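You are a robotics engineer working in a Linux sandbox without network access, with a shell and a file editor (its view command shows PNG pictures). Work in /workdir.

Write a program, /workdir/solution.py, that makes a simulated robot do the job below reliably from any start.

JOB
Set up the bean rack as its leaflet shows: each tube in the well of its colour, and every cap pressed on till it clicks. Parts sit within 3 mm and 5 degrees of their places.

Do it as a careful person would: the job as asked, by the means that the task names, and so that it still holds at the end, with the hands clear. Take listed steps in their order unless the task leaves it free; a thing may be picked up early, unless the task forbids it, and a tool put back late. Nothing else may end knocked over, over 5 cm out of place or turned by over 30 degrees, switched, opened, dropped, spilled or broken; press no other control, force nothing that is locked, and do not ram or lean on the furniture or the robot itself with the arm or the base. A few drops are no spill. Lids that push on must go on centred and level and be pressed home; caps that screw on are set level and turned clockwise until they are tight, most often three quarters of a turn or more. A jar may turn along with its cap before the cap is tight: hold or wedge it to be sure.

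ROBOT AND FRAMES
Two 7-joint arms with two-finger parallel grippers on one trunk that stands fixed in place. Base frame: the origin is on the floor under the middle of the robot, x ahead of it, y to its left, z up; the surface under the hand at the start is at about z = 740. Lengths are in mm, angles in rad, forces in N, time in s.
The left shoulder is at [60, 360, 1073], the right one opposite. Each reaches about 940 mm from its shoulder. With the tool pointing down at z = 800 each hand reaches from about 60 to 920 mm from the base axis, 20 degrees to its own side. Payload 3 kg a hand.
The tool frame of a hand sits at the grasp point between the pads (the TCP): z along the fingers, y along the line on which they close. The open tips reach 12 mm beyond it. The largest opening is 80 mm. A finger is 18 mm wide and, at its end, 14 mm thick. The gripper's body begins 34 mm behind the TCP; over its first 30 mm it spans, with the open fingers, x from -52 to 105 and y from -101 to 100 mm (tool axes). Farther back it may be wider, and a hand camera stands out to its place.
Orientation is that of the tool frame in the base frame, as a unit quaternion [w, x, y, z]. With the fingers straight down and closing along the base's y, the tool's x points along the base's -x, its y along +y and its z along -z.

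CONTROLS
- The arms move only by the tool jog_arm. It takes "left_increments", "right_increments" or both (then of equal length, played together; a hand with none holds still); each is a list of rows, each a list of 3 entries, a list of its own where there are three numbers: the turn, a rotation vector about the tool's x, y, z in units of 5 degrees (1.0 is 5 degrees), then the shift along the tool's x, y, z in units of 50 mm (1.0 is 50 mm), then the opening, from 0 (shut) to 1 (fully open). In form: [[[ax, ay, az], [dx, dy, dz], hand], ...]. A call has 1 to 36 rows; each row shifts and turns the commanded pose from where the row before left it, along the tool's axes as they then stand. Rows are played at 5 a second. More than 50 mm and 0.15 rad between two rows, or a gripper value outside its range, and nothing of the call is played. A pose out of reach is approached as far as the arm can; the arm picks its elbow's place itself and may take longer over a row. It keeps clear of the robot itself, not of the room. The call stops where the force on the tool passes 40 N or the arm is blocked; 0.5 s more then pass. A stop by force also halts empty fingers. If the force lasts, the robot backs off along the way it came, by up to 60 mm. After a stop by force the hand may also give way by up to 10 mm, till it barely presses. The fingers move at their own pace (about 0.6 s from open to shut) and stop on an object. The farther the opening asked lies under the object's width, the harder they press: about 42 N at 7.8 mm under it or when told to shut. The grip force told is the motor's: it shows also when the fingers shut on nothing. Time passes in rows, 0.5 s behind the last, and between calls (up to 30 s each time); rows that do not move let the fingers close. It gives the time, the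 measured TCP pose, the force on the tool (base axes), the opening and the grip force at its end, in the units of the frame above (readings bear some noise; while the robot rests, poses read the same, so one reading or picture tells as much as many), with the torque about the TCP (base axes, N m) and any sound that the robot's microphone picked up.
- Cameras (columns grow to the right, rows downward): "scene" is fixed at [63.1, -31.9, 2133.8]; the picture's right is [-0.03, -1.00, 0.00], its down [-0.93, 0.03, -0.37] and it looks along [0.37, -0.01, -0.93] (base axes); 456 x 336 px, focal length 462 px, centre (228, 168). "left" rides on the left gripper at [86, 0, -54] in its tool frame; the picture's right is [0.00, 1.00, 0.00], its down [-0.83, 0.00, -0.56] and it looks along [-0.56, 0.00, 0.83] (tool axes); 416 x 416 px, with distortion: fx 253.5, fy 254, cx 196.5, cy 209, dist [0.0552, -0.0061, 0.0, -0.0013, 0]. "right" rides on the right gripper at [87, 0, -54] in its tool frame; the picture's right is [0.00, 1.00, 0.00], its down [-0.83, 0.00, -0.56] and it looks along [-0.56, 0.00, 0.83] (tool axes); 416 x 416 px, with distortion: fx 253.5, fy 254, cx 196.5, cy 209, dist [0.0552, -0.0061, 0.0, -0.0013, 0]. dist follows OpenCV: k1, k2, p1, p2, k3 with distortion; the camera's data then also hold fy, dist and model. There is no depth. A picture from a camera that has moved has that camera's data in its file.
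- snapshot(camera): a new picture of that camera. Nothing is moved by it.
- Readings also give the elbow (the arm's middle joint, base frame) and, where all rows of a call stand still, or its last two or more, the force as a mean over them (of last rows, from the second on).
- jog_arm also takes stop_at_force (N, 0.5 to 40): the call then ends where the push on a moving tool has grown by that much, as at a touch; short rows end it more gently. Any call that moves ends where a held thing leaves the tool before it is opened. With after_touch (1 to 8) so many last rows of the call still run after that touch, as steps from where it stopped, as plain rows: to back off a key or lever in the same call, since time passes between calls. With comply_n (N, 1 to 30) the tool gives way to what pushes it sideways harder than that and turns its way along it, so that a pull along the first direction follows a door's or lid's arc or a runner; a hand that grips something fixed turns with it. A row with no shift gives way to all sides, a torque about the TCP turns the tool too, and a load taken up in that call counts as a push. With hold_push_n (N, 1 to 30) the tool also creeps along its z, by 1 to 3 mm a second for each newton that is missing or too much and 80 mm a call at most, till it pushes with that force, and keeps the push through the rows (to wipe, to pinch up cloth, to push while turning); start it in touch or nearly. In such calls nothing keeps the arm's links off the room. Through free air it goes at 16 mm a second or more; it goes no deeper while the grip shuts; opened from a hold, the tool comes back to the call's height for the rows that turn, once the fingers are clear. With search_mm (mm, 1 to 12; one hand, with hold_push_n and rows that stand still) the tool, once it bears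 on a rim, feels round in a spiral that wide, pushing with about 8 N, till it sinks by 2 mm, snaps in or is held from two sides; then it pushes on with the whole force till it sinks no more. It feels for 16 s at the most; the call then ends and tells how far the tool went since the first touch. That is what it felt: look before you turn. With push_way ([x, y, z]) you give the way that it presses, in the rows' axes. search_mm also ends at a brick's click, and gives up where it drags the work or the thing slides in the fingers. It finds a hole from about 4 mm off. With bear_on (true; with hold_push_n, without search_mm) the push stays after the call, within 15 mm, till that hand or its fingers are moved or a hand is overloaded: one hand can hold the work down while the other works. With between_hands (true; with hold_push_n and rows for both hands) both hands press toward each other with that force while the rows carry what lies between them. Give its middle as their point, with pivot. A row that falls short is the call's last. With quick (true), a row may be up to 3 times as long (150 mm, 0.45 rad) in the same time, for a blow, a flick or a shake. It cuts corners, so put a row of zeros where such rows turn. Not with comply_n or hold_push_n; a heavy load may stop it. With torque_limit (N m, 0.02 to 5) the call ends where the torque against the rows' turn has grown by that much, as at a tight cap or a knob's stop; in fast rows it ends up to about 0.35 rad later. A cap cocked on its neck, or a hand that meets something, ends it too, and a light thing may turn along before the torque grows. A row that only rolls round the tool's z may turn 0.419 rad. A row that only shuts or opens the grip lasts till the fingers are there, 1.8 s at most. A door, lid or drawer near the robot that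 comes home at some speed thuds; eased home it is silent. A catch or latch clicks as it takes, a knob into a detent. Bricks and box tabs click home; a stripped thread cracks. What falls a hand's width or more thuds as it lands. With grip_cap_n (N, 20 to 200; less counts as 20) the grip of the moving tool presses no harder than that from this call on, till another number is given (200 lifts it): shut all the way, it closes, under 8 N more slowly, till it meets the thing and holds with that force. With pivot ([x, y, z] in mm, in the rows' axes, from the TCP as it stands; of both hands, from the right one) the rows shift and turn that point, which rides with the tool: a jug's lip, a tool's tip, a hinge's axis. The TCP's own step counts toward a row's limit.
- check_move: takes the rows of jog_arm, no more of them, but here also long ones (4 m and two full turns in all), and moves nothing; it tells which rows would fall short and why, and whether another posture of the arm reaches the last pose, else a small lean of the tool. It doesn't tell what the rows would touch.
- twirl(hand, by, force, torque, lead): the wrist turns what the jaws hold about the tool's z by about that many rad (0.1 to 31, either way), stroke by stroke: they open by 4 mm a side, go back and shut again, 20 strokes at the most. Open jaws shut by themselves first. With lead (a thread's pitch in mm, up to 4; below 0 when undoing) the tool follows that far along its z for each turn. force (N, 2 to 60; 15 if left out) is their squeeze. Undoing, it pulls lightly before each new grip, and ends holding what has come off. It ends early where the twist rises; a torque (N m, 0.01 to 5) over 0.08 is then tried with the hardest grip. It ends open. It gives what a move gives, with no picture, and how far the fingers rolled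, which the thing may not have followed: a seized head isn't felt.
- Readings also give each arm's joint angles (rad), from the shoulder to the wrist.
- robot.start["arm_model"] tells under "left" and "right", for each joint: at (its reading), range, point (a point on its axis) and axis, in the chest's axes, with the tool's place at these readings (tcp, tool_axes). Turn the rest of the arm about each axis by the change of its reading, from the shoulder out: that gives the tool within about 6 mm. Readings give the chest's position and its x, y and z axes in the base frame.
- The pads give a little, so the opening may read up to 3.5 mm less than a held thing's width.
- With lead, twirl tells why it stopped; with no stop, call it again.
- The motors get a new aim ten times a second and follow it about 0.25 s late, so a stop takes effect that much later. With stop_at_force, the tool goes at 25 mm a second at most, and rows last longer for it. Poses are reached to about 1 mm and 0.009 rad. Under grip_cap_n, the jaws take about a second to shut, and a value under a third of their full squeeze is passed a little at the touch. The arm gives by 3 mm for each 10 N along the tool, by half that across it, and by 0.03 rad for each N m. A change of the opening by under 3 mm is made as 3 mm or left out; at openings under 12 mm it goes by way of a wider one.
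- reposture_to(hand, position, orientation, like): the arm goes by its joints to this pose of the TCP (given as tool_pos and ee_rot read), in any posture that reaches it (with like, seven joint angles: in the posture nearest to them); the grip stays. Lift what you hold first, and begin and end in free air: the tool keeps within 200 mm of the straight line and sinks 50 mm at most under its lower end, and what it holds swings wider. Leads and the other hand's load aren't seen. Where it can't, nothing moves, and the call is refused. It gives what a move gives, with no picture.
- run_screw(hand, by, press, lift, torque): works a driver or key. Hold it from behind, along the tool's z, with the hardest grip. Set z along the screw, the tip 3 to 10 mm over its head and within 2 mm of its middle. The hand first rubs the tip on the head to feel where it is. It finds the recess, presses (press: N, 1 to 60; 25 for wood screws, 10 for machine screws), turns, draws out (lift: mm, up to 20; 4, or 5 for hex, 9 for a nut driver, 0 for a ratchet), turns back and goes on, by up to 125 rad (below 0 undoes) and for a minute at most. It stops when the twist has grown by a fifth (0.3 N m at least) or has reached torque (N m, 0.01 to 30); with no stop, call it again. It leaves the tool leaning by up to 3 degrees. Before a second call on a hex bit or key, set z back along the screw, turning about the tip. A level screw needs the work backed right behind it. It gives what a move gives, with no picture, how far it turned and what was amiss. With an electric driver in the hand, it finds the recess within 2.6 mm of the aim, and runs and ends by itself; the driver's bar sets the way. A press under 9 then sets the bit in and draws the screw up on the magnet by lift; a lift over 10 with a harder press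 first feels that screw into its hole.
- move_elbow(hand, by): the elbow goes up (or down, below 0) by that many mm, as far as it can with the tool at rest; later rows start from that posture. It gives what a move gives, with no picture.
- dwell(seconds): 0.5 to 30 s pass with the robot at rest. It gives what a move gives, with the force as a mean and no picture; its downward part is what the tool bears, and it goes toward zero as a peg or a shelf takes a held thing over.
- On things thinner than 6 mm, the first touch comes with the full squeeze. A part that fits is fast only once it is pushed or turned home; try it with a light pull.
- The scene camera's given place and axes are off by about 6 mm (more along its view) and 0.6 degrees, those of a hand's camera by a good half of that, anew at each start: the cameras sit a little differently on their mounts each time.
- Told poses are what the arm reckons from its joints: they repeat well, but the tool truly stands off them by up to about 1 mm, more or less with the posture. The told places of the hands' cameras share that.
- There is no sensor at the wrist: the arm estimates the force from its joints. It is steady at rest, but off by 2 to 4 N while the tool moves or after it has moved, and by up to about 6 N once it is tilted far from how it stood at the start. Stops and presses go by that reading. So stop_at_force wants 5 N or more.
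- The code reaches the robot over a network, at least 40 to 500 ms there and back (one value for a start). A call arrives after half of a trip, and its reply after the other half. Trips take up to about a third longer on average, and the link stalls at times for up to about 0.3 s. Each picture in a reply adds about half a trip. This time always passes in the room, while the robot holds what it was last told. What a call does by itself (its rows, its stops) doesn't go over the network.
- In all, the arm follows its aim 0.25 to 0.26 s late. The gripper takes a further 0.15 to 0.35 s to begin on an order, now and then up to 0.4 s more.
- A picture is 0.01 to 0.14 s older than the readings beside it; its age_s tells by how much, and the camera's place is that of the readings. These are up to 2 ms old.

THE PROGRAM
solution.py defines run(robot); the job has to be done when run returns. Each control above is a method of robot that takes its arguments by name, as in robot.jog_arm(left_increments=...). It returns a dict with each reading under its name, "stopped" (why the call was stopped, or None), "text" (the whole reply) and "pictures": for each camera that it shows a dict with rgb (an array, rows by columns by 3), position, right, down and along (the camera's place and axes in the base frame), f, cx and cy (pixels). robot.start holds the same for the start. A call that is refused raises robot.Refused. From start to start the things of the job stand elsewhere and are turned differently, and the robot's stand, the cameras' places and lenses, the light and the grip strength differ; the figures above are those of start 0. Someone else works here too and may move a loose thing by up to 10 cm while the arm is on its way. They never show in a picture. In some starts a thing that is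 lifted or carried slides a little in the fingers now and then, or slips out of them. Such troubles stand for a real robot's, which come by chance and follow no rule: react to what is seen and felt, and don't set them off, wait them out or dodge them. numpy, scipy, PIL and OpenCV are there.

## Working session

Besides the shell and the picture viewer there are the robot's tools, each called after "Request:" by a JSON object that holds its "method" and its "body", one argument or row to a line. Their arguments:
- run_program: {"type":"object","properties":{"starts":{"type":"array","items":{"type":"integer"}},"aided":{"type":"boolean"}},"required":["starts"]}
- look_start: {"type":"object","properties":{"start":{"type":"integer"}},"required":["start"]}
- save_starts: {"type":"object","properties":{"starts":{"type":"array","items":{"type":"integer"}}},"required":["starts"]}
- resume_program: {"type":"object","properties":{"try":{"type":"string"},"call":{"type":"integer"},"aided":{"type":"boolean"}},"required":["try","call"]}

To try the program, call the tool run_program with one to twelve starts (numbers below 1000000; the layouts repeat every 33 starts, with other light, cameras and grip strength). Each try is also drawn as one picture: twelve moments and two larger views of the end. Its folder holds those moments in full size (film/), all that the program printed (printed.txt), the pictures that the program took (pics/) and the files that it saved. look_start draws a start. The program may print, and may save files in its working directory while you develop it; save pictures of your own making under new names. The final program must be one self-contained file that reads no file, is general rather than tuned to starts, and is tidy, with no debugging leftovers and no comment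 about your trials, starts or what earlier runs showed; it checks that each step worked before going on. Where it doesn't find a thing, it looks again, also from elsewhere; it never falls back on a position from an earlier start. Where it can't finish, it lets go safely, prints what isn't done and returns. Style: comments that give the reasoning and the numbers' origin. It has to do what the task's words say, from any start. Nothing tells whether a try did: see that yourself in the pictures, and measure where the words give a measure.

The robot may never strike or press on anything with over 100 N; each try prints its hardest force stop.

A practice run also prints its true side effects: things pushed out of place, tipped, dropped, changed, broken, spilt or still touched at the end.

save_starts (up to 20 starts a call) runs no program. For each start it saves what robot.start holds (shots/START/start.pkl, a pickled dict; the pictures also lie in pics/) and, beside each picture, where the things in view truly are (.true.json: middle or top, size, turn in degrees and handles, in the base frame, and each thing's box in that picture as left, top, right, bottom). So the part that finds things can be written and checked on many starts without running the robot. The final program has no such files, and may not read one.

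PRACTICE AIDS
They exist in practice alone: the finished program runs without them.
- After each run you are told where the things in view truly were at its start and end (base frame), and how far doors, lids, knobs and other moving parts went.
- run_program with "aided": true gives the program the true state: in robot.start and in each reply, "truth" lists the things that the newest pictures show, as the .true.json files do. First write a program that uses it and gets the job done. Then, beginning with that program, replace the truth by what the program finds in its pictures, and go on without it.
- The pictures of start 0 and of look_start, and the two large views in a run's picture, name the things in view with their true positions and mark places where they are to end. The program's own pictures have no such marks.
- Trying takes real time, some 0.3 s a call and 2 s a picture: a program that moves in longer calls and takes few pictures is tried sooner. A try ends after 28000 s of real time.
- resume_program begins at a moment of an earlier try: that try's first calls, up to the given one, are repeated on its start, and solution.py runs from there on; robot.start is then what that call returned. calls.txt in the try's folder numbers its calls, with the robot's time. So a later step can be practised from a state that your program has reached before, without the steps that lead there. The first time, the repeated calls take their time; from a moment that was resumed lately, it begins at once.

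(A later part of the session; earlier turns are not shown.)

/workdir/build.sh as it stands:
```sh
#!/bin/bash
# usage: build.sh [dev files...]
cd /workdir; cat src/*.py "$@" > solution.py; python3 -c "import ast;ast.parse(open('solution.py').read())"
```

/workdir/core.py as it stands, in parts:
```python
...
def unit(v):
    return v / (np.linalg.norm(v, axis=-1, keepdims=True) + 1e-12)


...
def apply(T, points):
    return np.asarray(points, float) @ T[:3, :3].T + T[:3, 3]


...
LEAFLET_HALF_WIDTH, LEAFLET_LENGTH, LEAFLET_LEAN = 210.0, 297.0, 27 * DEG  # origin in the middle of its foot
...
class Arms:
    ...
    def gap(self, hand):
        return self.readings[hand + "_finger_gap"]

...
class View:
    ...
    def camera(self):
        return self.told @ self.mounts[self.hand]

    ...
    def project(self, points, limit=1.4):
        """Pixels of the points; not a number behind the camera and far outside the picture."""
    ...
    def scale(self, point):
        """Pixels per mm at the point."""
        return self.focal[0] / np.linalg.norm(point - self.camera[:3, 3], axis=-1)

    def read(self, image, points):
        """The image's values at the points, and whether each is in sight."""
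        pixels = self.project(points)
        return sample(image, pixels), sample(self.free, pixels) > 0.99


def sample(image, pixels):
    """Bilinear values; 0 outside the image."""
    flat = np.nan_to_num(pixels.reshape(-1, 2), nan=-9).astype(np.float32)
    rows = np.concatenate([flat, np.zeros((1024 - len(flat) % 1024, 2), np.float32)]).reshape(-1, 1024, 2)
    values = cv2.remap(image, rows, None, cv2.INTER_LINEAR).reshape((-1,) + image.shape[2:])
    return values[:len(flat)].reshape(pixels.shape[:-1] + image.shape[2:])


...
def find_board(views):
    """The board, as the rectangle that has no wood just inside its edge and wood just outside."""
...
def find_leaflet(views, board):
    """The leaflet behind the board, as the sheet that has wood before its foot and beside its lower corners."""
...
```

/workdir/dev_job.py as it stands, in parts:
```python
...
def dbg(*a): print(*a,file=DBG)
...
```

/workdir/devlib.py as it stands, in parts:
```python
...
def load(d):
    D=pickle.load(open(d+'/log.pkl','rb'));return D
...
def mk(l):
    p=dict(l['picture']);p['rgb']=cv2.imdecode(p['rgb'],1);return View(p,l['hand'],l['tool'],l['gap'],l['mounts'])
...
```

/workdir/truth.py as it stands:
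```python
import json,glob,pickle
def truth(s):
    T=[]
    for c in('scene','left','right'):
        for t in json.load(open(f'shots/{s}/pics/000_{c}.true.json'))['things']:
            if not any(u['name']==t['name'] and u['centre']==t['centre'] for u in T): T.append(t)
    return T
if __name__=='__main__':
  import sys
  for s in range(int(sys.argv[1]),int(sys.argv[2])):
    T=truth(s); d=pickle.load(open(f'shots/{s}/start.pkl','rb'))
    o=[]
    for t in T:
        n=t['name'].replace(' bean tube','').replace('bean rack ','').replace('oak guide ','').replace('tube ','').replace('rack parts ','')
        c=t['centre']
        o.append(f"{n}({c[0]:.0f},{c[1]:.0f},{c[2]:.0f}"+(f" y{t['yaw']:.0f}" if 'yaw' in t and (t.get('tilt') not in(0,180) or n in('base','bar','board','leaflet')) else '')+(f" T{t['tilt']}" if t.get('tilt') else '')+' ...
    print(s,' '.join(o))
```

View /workdir/m.png

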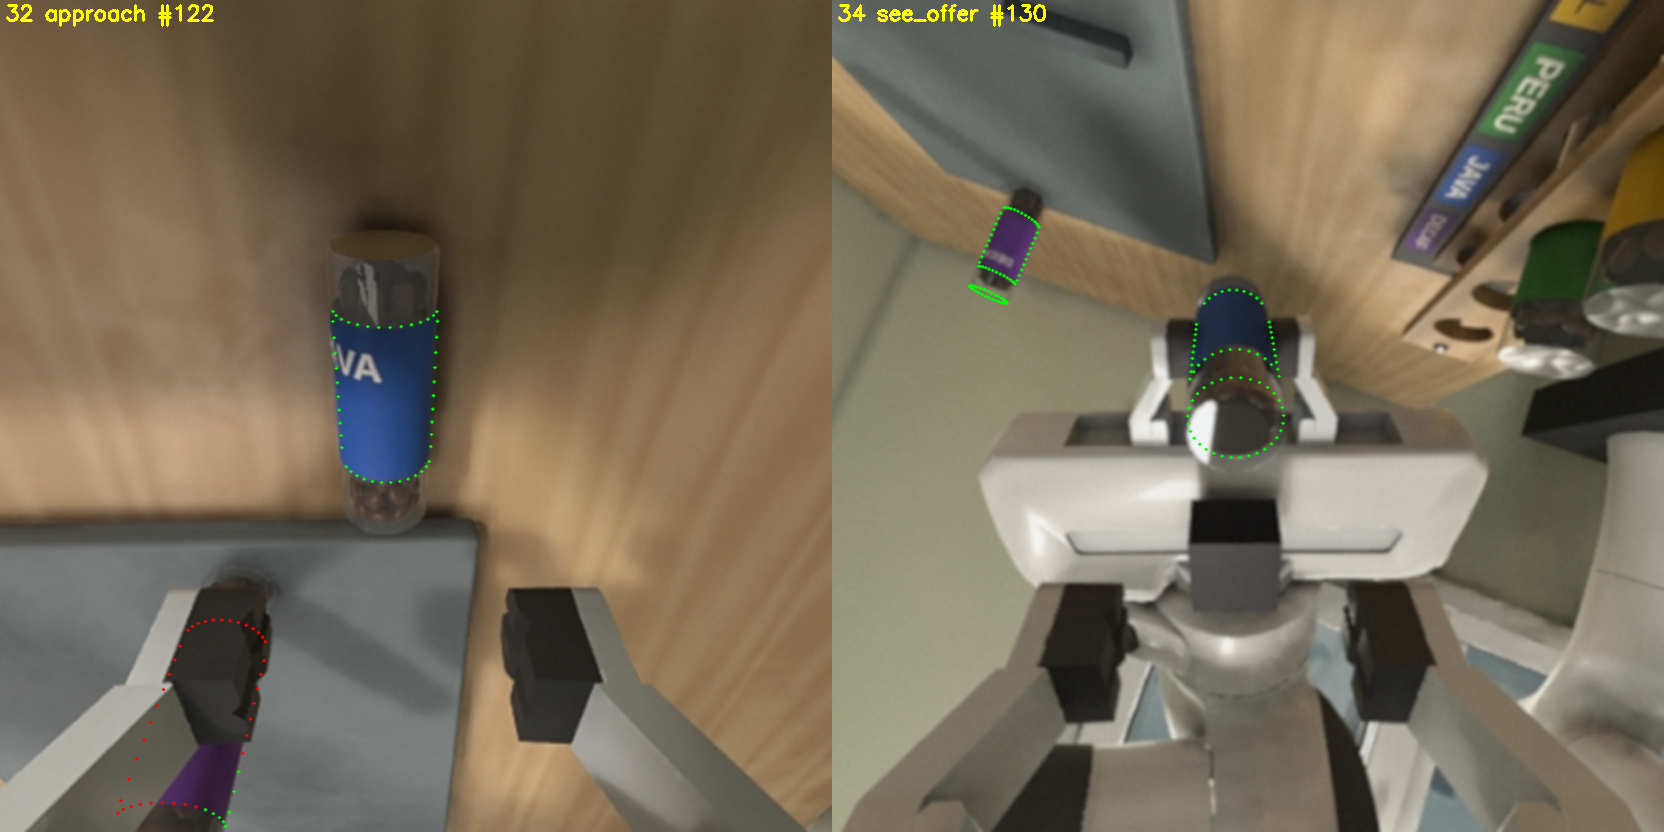

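```bash
cd /workdir && python3 - <<'E'
import glob,re
for d in sorted(glob.glob('runs/01[6789]_*')+glob.glob('runs/02*')):
    try: L=open(d+'/dbg.txt').read().split('\n')
    except: continue
    out=[]
    for k,l in enumerate(L):
        if 'close_on base' in l:
            s=' '.join(L[k:k+14]);s=s.split('lower base')[0].split('survey')[0]
            g=re.search(r'gap ([\d.]+) grip \[(.*?)\]',s)
            if not g: continue
            drop='left the fingers' in s
            m=re.findall(r'\[([-\d. ]+)\] F\[[-\d. ]+\] gap([\d.]+)',s)
            out.append(f"{l.split()[-1]} z{g.group(2).split()[2]}"+(f" DROP{m[-1][0].split()[2]}/{m[-1][1]}" if drop and m else ''))
    if any('DROP' in o for o in out): print(d[5:],out)
    else: print(d[-3:],*out,end=' | ')
E
```

```text
rt0 l1 z4.5 | rt1 l1 z6.8 | rt4 l0 z6.2 | 017_start66 ['l0 z5.5 DROP838.1/12.7', 'l1 z6.9']
t67 l0 z5.1 | t68 l1 z4.6 l14 z4.6 | t69 l18 z9.3 | t70 l0 z6.3 | t71 l2 z5.7 | t72 l0 z4.9 | t73 l0 z4.6 | t74 l0 z6. | t75 l0 z6.3 | t76 l6 z7.9 | 017_start77 ['l0 z6.5 DROP915.5/8.1', 'l0 z7.2']
t78 l6 z5.4 | t79 l5 z8.1 | t80 l6 z6.1 | t81 l6 z4.6 | 018_start82 ['l0 z5.9 DROP892.3/27.8', 'l6 z6.8']
t83 l6 z6.2 | t84 l0 z6.5 | t85 l0 z7.1 | t86 l0 z5.8 | t87 l1 z7.4 | 018_start88 ['l6 z6.6 DROP918.1/0.0', 'l1 z6.7']
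t89 l0 z6.2 | t90 l0 z6.1 | t91 l18 z7.7 | t92 l0 z4.9 | t93 l25 z9.4 l4 z5.5 | t94 l0 z5.6 | 019_start95 ['l25 z9.9', 'l25 z11.7 DROP937.9/0.0', 'l1 z6.3', 'l5 z7.3']
t96 l5 z7.3 | t97 l1 z5.6 l1 z6. | t98 l1 z6.4 | 102 l1 z6. | 020_start107 ['l0 z8.1 DROP797.3/0.0', 'l0 z8.3 DROP916.8/6.1', 'l6 z7.8']
109 l6 z6.4 | 123 l1 z5.4 | 124 l0 z6.8 | 126 l6 z5.5 | 128 l0 z6.3 | 020_start129 ['l5 z8.1 DROP796./19.2', 'l0 z7.2']
130 l1 z4.6 | 131 l0 z5.6 | 100 l0 z7. | 101 l1 z4.5 | 103 l0 z5.2 | 104 l1 z7.9 | 105 l1 z5.3 | 106 l1 z6.3 | 108 l1 z4.9 | 110 l0 z4. | 111 l6 z7.2 | 135 l0 z6.7 | 142 l12 z8.4 | t99 l0 z4.9 | 112 l5 z8.3 | 113 l0 z6.9 | 114 l5 z5.1 | 115 l0 z7. | 116 l1 z4.7 | 117 l0 z4.7 | 118 l0 z4.8 | 022_start119 ['l0 z3.6 DROP832.2/19.1', 'l0 z3.5']
120 l1 z5.5 | 022_start121 ['l6 z6.9 DROP897.3/0.0', 'l12 z5.3']
122 l1 z5.9 | 
```

```bash
cd /workdir && for s in 020_start107 020_start129 022_start112 022_start119; do echo == $s; grep -A4 "close_on base" runs/$s/dbg.txt | cut -c1-130 | grep -v "^--" ; grep -m3 -A1 " survey" runs/$s/dbg.txt | grep -o "bas[^g]*"; done
```

```text
== 020_start107
  #48 t117 close_on base right [771.4  -5.3 780.5] y9 l0
    #51 jog_arm right [772.2  -5.7 778.7] F[ 1.7 -0.5  1.6] gap57.9  stopped in row 6 (right hand): the force on the tool changed 
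    gap 45.8 grip [-0.3  0.   8.1] q [ 0.4  1.3  0.1  0.7 -0.1  1.1  0.3]
    SHORT right [771.4  -5.6 786.3] y9 l0 wanted [772.2  -5.7 791.7] y9 l0 [ 0.4  1.3  0.1  0.8 -0.1  1.1  0.3]
    #55 jog_arm right [771.9  -5.5 797.3] F[1.5 0.5 1. ] gap0.0  stopped in row 1 (right hand): the held thing left the tool; the 
  #87 t206 close_on base right [771.   -5.5 780.7] y10 l0
    #90 jog_arm right [771.2  -5.2 778.8] F[ 1.6 -0.4  2.3] gap57.9  stopped in row 6 (right hand): the force on the tool changed 
    gap 45.8 grip [-0.   0.   8.3] q [ 0.3  1.3  0.4  0.7 -0.4  1.2  0.4]
    SHORT right [770.   -5.7 783.6] y9 l0 wanted [771.2  -5.2 791.8] y9 l0 [ 0.3  1.3  0.4  0.8 -0.4  1.1  0.4]
    #94 jog_arm right [583.8 -12.1 916.8] F[2.6 0.6 0.9] gap6.1  stopped in row 19 (right hand): the held thing left the tool; the
  #127 t310 close_on base right [606.5 -17.3 796.5] y44 l6
    #130 jog_arm right [607.5 -17.3 795.1] F[ 1.8 -0.3  2.5] gap57.9  stopped in row 6 (right hand): the force on the tool changed
    gap 45.8 grip [-0.1  0.   7.8] q [ 0.1  0.8  0.6  1.7 -0.5  0.9  0.1]
    SHORT right [606.3 -18.1 801. ] y44 l7 wanted [607.5 -17.3 808.1] y44 l7 [ 0.1  0.8  0.6  1.7 -0.5  0.9  0.1]
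    SHORT right [334.8 -18.5 792.8] y91 l1 wanted [334.1 -19.6 787.7] y91 l0 [ 0.1  0.4  0.7  2.5 -0.8  0.4 -0.1]
bas[772  -6 771]z1.0 
bas[772  -7 771]z1.0 
== 020_start129
  #47 t113 close_on base left [809.6  50.7 781.7] y2 l5
    #50 jog_arm left [808.9  50.2 779.7] F[0.5 0.8 0.6] gap58.0  stopped in row 6 (left hand): the force on the tool changed by as
    gap 45.7 grip [-0.8  0.   8.1] q [ 0.4  1.3 -0.1  0.7  0.   1.   0.4]
    SHORT left [808.1  51.5 785.9] y2 l5 wanted [808.9  50.2 792.7] y1 l5 [ 0.4  1.3 -0.1  0.8  0.   1.   0.4]
    #55 jog_arm left [399.    2.6 796. ] F[1.5 1.1 0.4] gap19.2  stopped in row 3 (left hand): the held thing left the tool; the c
  #87 t218 close_on base left [391.8   0.2 766.5] y-90 l0
    #90 jog_arm left [392.    0.1 764.8] F[0.6 0.4 0.6] gap58.0  stopped in row 6 (left hand): the force on the tool changed by as
    gap 45.7 grip [0.1 0.  7.2] q [ 0.5  0.5  0.3  2.4 -0.5  0.3 -0.4]
    fit see_grip v33 d[-0.1  0.6 -0. ] r[ 0.5 -0.2  0.1] sh0.96 n162
    fit see_grip v33 d[-0.2  0.7  0.1] r[ 0.5 -0.3  0.2] sh0.95 n162
bas[811  50 772]z1.0 
bas[392   0 758]z1.0 
== 022_start112
  #33 t101 close_on base left [771.1  26.3 781.1] y-6 l5
    #36 jog_arm left [770.9  26.2 779.3] F[-0.1 -0.8  2.9] gap58.0  stopped in row 6 (left hand): the force on the tool changed by
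    gap 45.8 grip [-0.5  0.   8.3] q [ 0.4  1.1  0.1  1.1 -0.1  0.9  0.4]
    SHORT left [770.4  26.3 785.4] y-6 l5 wanted [770.9  26.2 792.3] y-6 l5 [ 0.4  1.1  0.1  1.1 -0.1  0.9  0.4]
    SHORT left [342.8   7.1 796.3] y-90 l6 wanted [341.2   5.1 789.1] y-90 l6 [ 0.5  0.3  0.3  2.6 -0.2  0.2 -0.6]
bas[772  26 772]z1.0 
== 022_start119
  #33 t86 close_on base left [723.9  50.8 784.4] y-86 l0
    gap 46.0 grip [-0.3  0.   3.6] q [ 0.3  1.   0.2  1.4 -0.2  0.8 -1. ]
    SHORT left [722.4  51.8 782.4] y-86 l0 wanted [723.9  50.8 791.4] y-86 l0 [ 0.3  1.   0.2  1.4 -0.2  0.8 -1. ]
    #40 jog_arm left [723.5  51.3 832.2] F[ 0.3 -0.2 -1. ] gap19.1  stopped in row 3 (left hand): the held thing left the tool; th
  !! step Trouble('the base has left the fingers')
  #72 t174 close_on base left [723.6  51.6 784.5] y-86 l0
    gap 46.0 grip [-0.9  0.   3.5] q [ 0.3  1.   0.2  1.4 -0.2  0.8 -1. ]
    SHORT left [722.2  52.8 782.7] y-86 l1 wanted [723.6  51.6 791.5] y-86 l0 [ 0.3  1.   0.2  1.4 -0.2  0.9 -1. ]
    SHORT left [336.1   1.  795.9] y-90 l0 wanted [334.3   1.2 786.5] y-90 l0 [ 0.6  0.3  0.3  2.5 -0.3  0.3 -0.4]
    fit see_grip v30 d[-0.   0.4  0.1] r[ 0.7 -0.2  0. ] sh0.98 n128
bas[723  50 776]z1.0 
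bas[723  51 776]z1.0 
```

View /workdir/runs/022_start120/film.png

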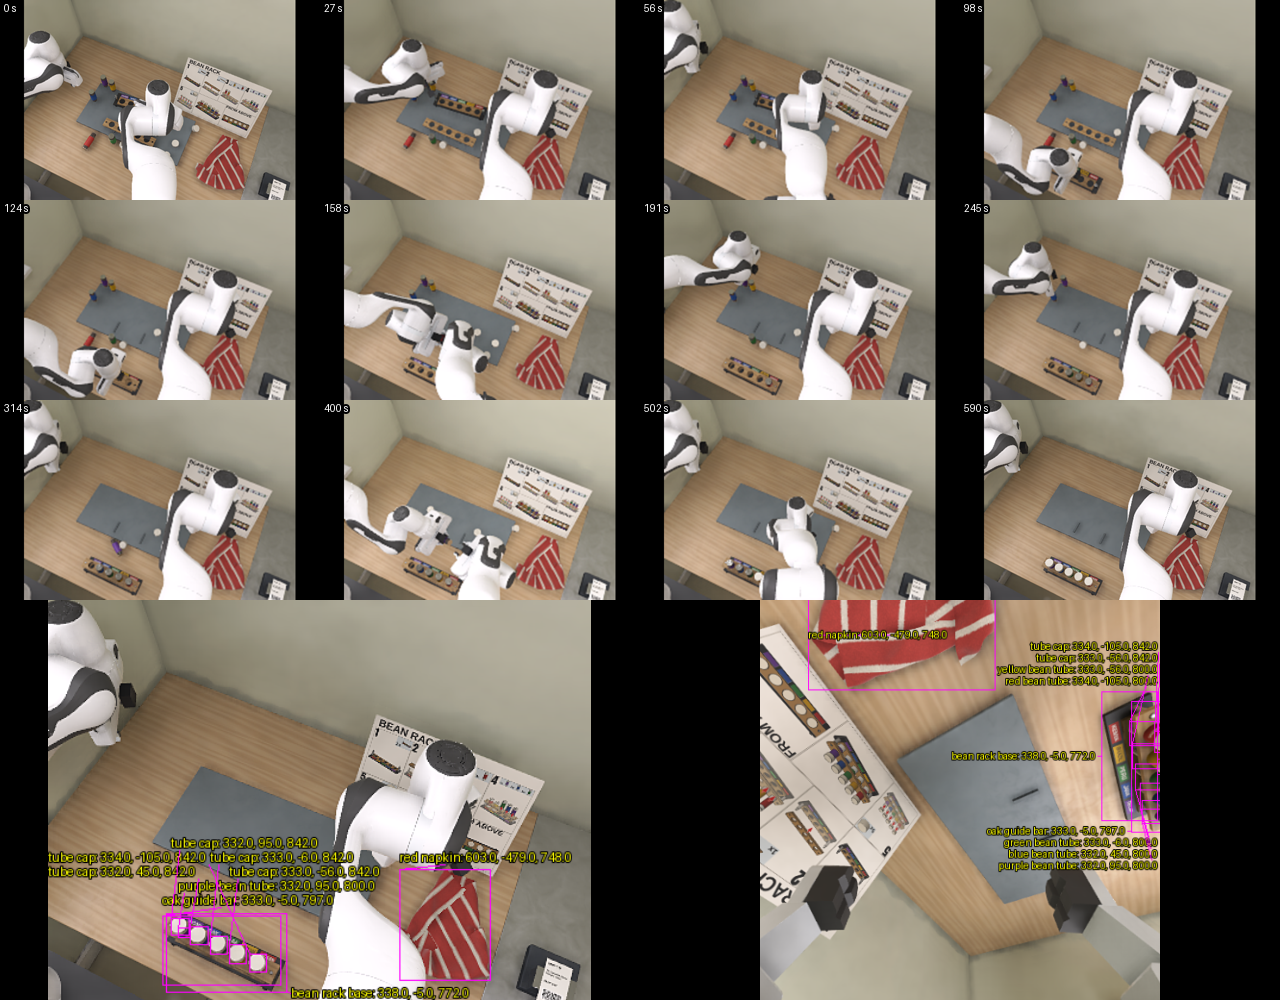

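```bash
cd /workdir && ls v | head -40; ls pics | head
```

```text
a.png
b.png
w.png
```

```bash
cd /workdir && cat > t34.py <<'E'
from devlib import *
# rectified, averaged picture of the leaflet from the early close views
import glob
best=[]
for d in sorted(glob.glob('runs/00[1-6]_*')):
    fs=sorted(glob.glob(d+'/pics/*.png'));print(d,len(fs))
E
python3 t34.py; ls runs/001*/pics | head -30
```

```text
runs/002_start1 3
runs/004_start0 15
runs/005_start7 16
runs/006_start5 17ls: cannot access 'runs/001*/pics': No such file or directory
```

```bash
cd /workdir && ls runs | head -12; ls runs/002_start1/pics runs/004_start0/pics | tr '\n' ' '; cat > t34.py <<'E'
from devlib import *
# rectify the leaflet from logged views and average
acc=0;W=0
for d in sorted(glob.glob('runs/022_*')):
    L=load(d)['log'];tl=[t for l in L for t in (l['truth'] or []) if 'leaflet' in t['name']]
    if not tl: continue
    V=[mk(l) for l in L[:14]]
    for v in V: v.mounts=L[-1]['mounts']
    b=find_board(V);T=find_leaflet(V,b)
    up=np.array([0,np.sin(LEAFLET_LEAN),np.cos(LEAFLET_LEAN)])
    u,w=np.meshgrid(np.arange(-220,220,.4),np.arange(305,-10,-.4));P=apply(T,u[...,None]*X+w[...,None]*up)
    for i,l in enumerate(L):
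        v=mk(l);c=apply(T,up*150);px=v.project(P[::40,::40]);ok=(sample(v.free,px)>.99).mean()
        if ok>.8: best.append((v.scale(c)*abs(unit(v.camera[:3,3]-c)@(T[:3,:3]@np.cross(X,up)))**.5*ok,d,i,T)) if 'best' in dir() else (best:=[])
best.sort(key=lambda x:-x[0]);print([(round(b[0],2),b[1],b[2]) for b in best[:4]])
_,d,i,T=best[0];v=mk(load(d)['log'][i]);P=apply(T,u[...,None]*X+w[...,None]*up)
cv2.imwrite('m.png',sample(v.rgb,v.project(P))[...,::-1])
E
OMP_NUM_THREADS=1 python3 t34.py
```

```text
002_start1
004_start0
005_start7
006_start5
007_start34
007_start35
007_start36
007_start38
007_start41
007_start42
007_start45
007_start46
runs/002_start1/pics: 000_left.json 000_left.png 000_right.json 000_right.png 000_scene.json 000_scene.png  runs/004_start0/pics: 000_left.json 000_left.png 000_right.json 000_right.png 000_scene.json 000_scene.png 003_left.json 003_left.png 006_left.json 006_left.png 008_left.json 008_left.png 010_left.json 010_left.png 013_left.json 013_left.png 015_left.json 015_left.png 017_left.json 017_left.png 020_left.json 020_left.png 024_right.json 024_right.png 026_right.json 026_right.png 029_right.json 029_right.png 031_right.json 031_right.png Traceback (most recent call last):
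  File "/workdir/t34.py", line 15, in <module>
    best.sort(key=lambda x:-x[0]);print([(round(b[0],2),b[1],b[2]) for b in best[:4]])
    ^^^^
NameError: name 'best' is not defined
```

View /workdir/m.png

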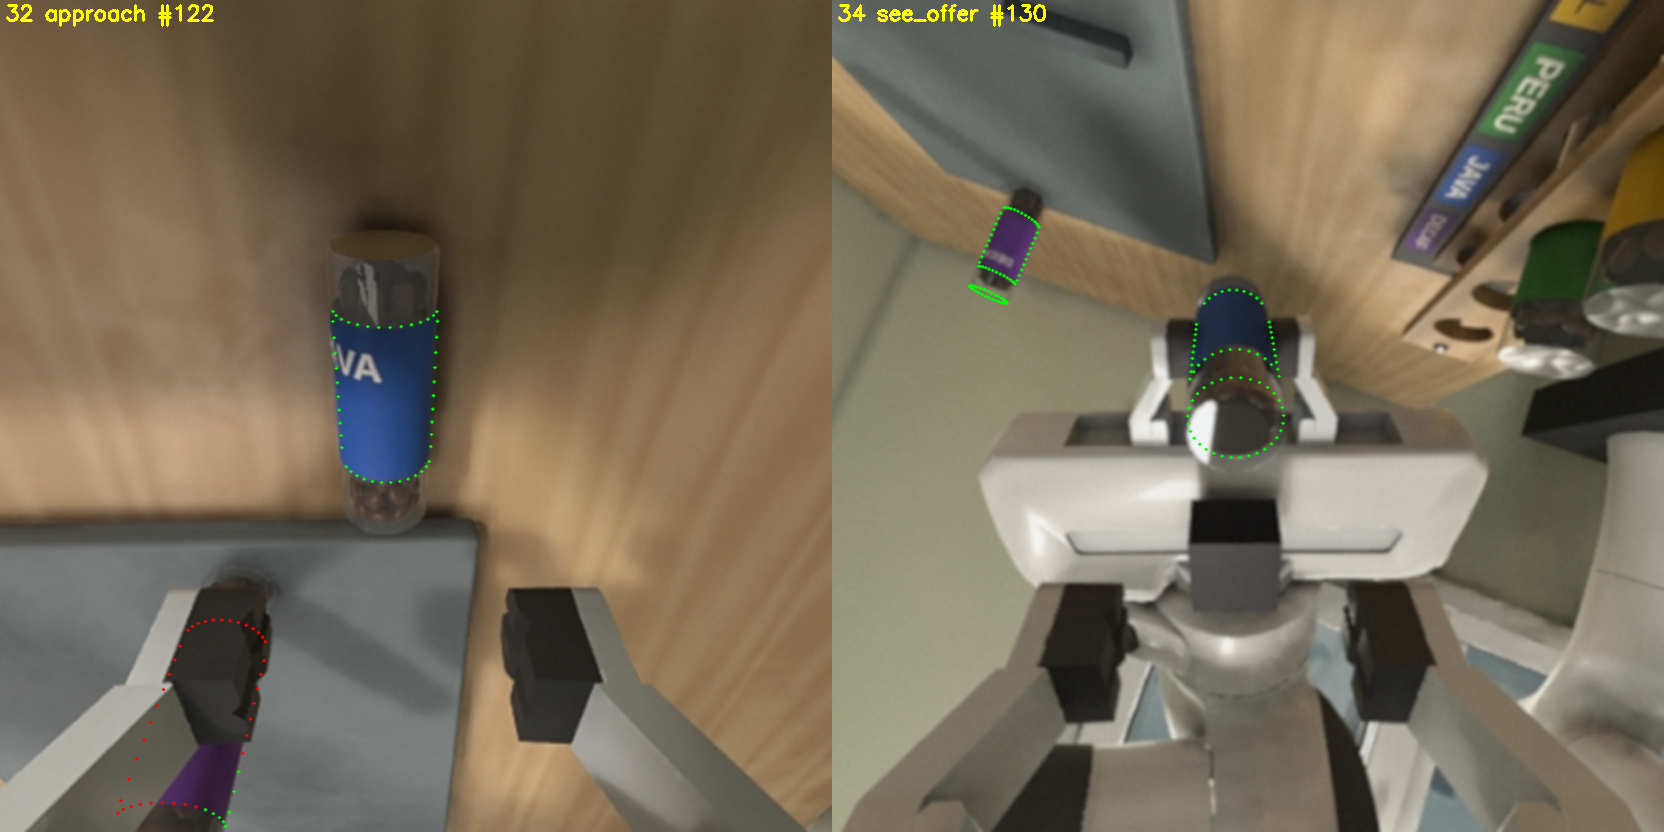

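```bash
cd /workdir && python3 - <<'E'
import cv2,glob,numpy as np
fs=sorted(glob.glob('runs/004_start0/pics/*right.png'))[1:]+sorted(glob.glob('runs/00[56]*/pics/*right.png'))
print(fs)
ims=[cv2.resize(cv2.imread(f),(208,208)) for f in fs]
while len(ims)%6: ims.append(ims[0]*0)
cv2.imwrite('m.png',np.vstack([np.hstack(ims[i:i+6]) for i in range(0,len(ims),6)]))
E
```

```text
['runs/004_start0/pics/024_right.png', 'runs/004_start0/pics/026_right.png', 'runs/004_start0/pics/029_right.png', 'runs/004_start0/pics/031_right.png', 'runs/005_start7/pics/000_right.png', 'runs/005_start7/pics/036_right.png', 'runs/005_start7/pics/043_right.png', 'runs/005_start7/pics/050_right.png', 'runs/005_start7/pics/055_right.png', 'runs/005_start7/pics/062_right.png', 'runs/005_start7/pics/064_right.png', 'runs/005_start7/pics/067_right.png', 'runs/006_start5/pics/000_right.png', 'runs/006_start5/pics/022_right.png', 'runs/006_start5/pics/024_right.png', 'runs/006_start5/pics/027_right.png', 'runs/006_start5/pics/029_right.png', 'runs/006_start5/pics/032_right.png', 'runs/006_start5/pics/034_right.png', 'runs/006_start5/pics/037_right.png']
```

View /workdir/m.png

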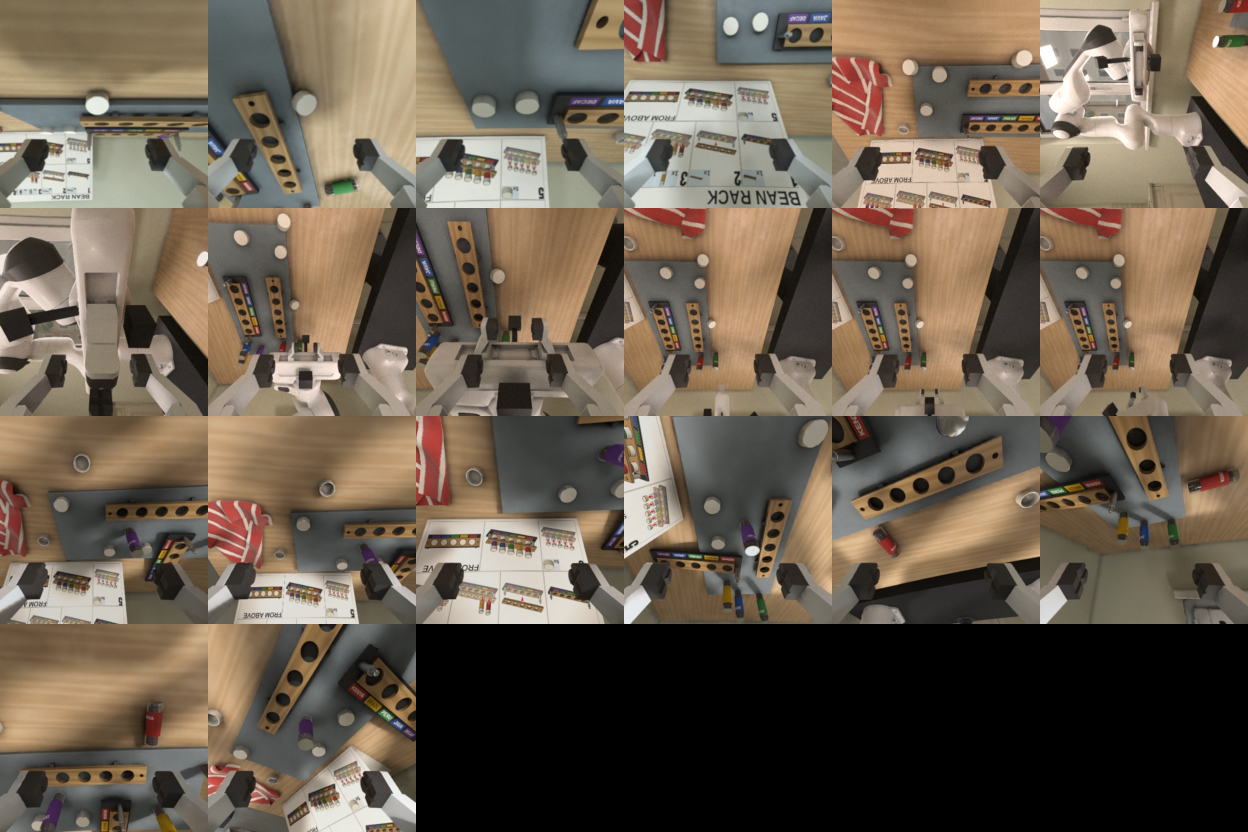

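```bash
cd /workdir && python3 - <<'E'
import cv2,numpy as np
a=cv2.imread('runs/004_start0/pics/031_right.png')[::-1,::-1][:280];b=cv2.imread('runs/006_start5/pics/024_right.png')[::-1,::-1][:230]
cv2.imwrite('m.png',cv2.resize(np.vstack([a,b]),None,fx=2.2,fy=2.2,interpolation=cv2.INTER_CUBIC))
E
```

```text
(no output)
```

View /workdir/m.png

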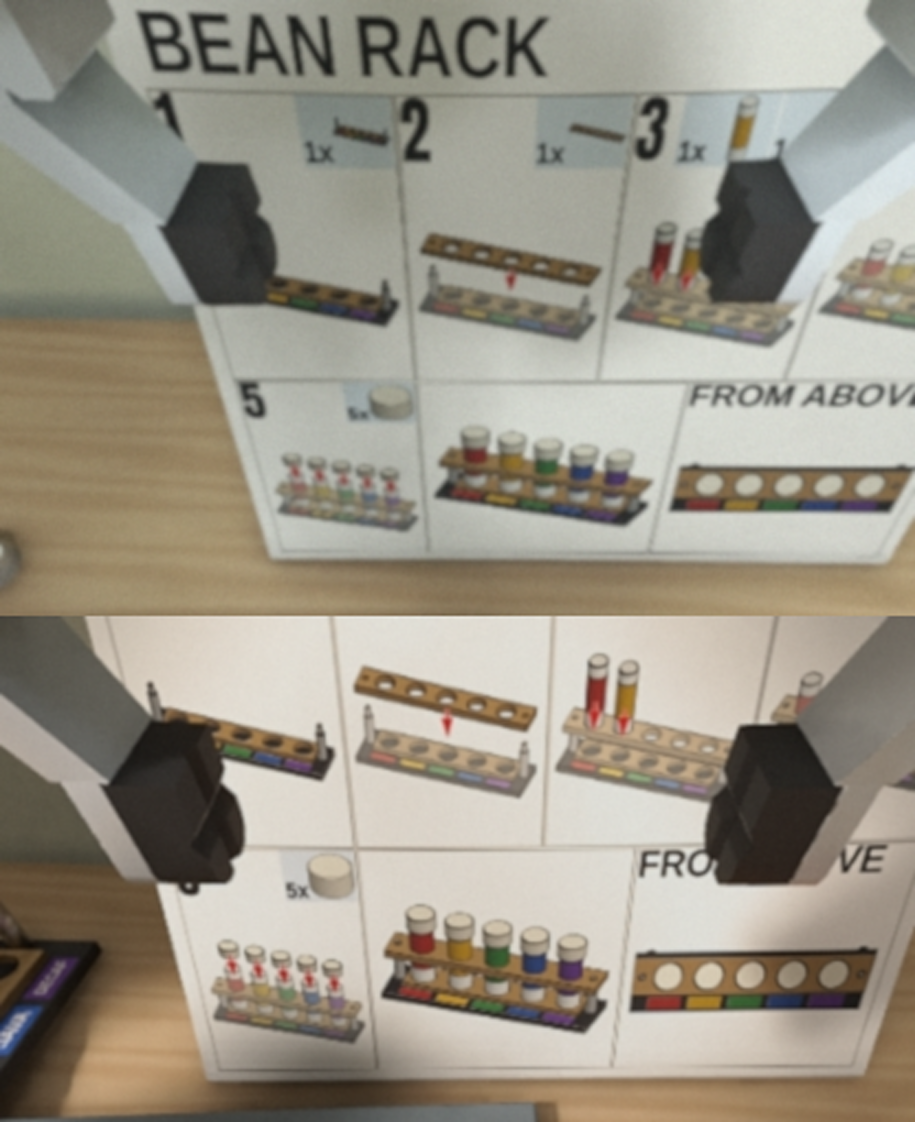

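```bash
cd /workdir && awk 'length>120{print FILENAME":"FNR": "length}' src/*.py; python3 -m pyflakes --version 2>&1 | head -1; ./build.sh; python3 - <<'E'
import ast,re,collections
s=open('/workdir/solution.py').read();t=ast.parse(s)
names=collections.Counter(re.findall(r'[A-Za-z_]\w*',s))
for n in ast.walk(t):
    if isinstance(n,(ast.FunctionDef,ast.ClassDef)) and names[n.name]<2: print('unused def',n.name)
    if isinstance(n,ast.Name) and isinstance(n.ctx,ast.Store) and names[n.id]<2: print('unused name',n.id,n.lineno)
    if isinstance(n,ast.alias) and names[(n.asname or n.name)]<2: print('unused import',n.name)
    if isinstance(n,ast.FunctionDef):
        used={x.id for x in ast.walk(n) if isinstance(x,ast.Name) and isinstance(x.ctx,ast.Load)}
        for a in n.args.args:
            if a.arg not in used and a.arg!='self': print('unused arg',n.name,a.arg)
        for x in ast.walk(n):
            if isinstance(x,ast.Name) and isinstance(x.ctx,ast.Store) and x.id not in used and x.id!='_': print('unused local',n.name,x.id)
E
```

```text
src/d_find.py:75: 122
src/d_find.py:205: 121
src/d_find.py:225: 122
src/e_room.py:81: 121
src/e_room.py:184: 122
src/f_plan.py:29: 121
src/f_plan.py:55: 122
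src/f_plan.py:134: 122
src/f_plan.py:136: 121
src/f_plan.py:144: 123
src/f_plan.py:167: 124
src/f_plan.py:203: 121
src/f_plan.py:216: 123
src/f_plan.py:236: 125
src/f_plan.py:247: 122
src/f_plan.py:259: 122
src/f_plan.py:291: 122
src/f_plan.py:299: 123
src/f_plan.py:305: 122
src/f_plan.py:313: 121
src/g_job.py:52: 125
src/g_job.py:341: 121
src/g_job.py:487: 143
python3.13: No module named pyflakes
unused local awkwardness lean
unused def run
unused arg span grip
unused local line_up arms
```

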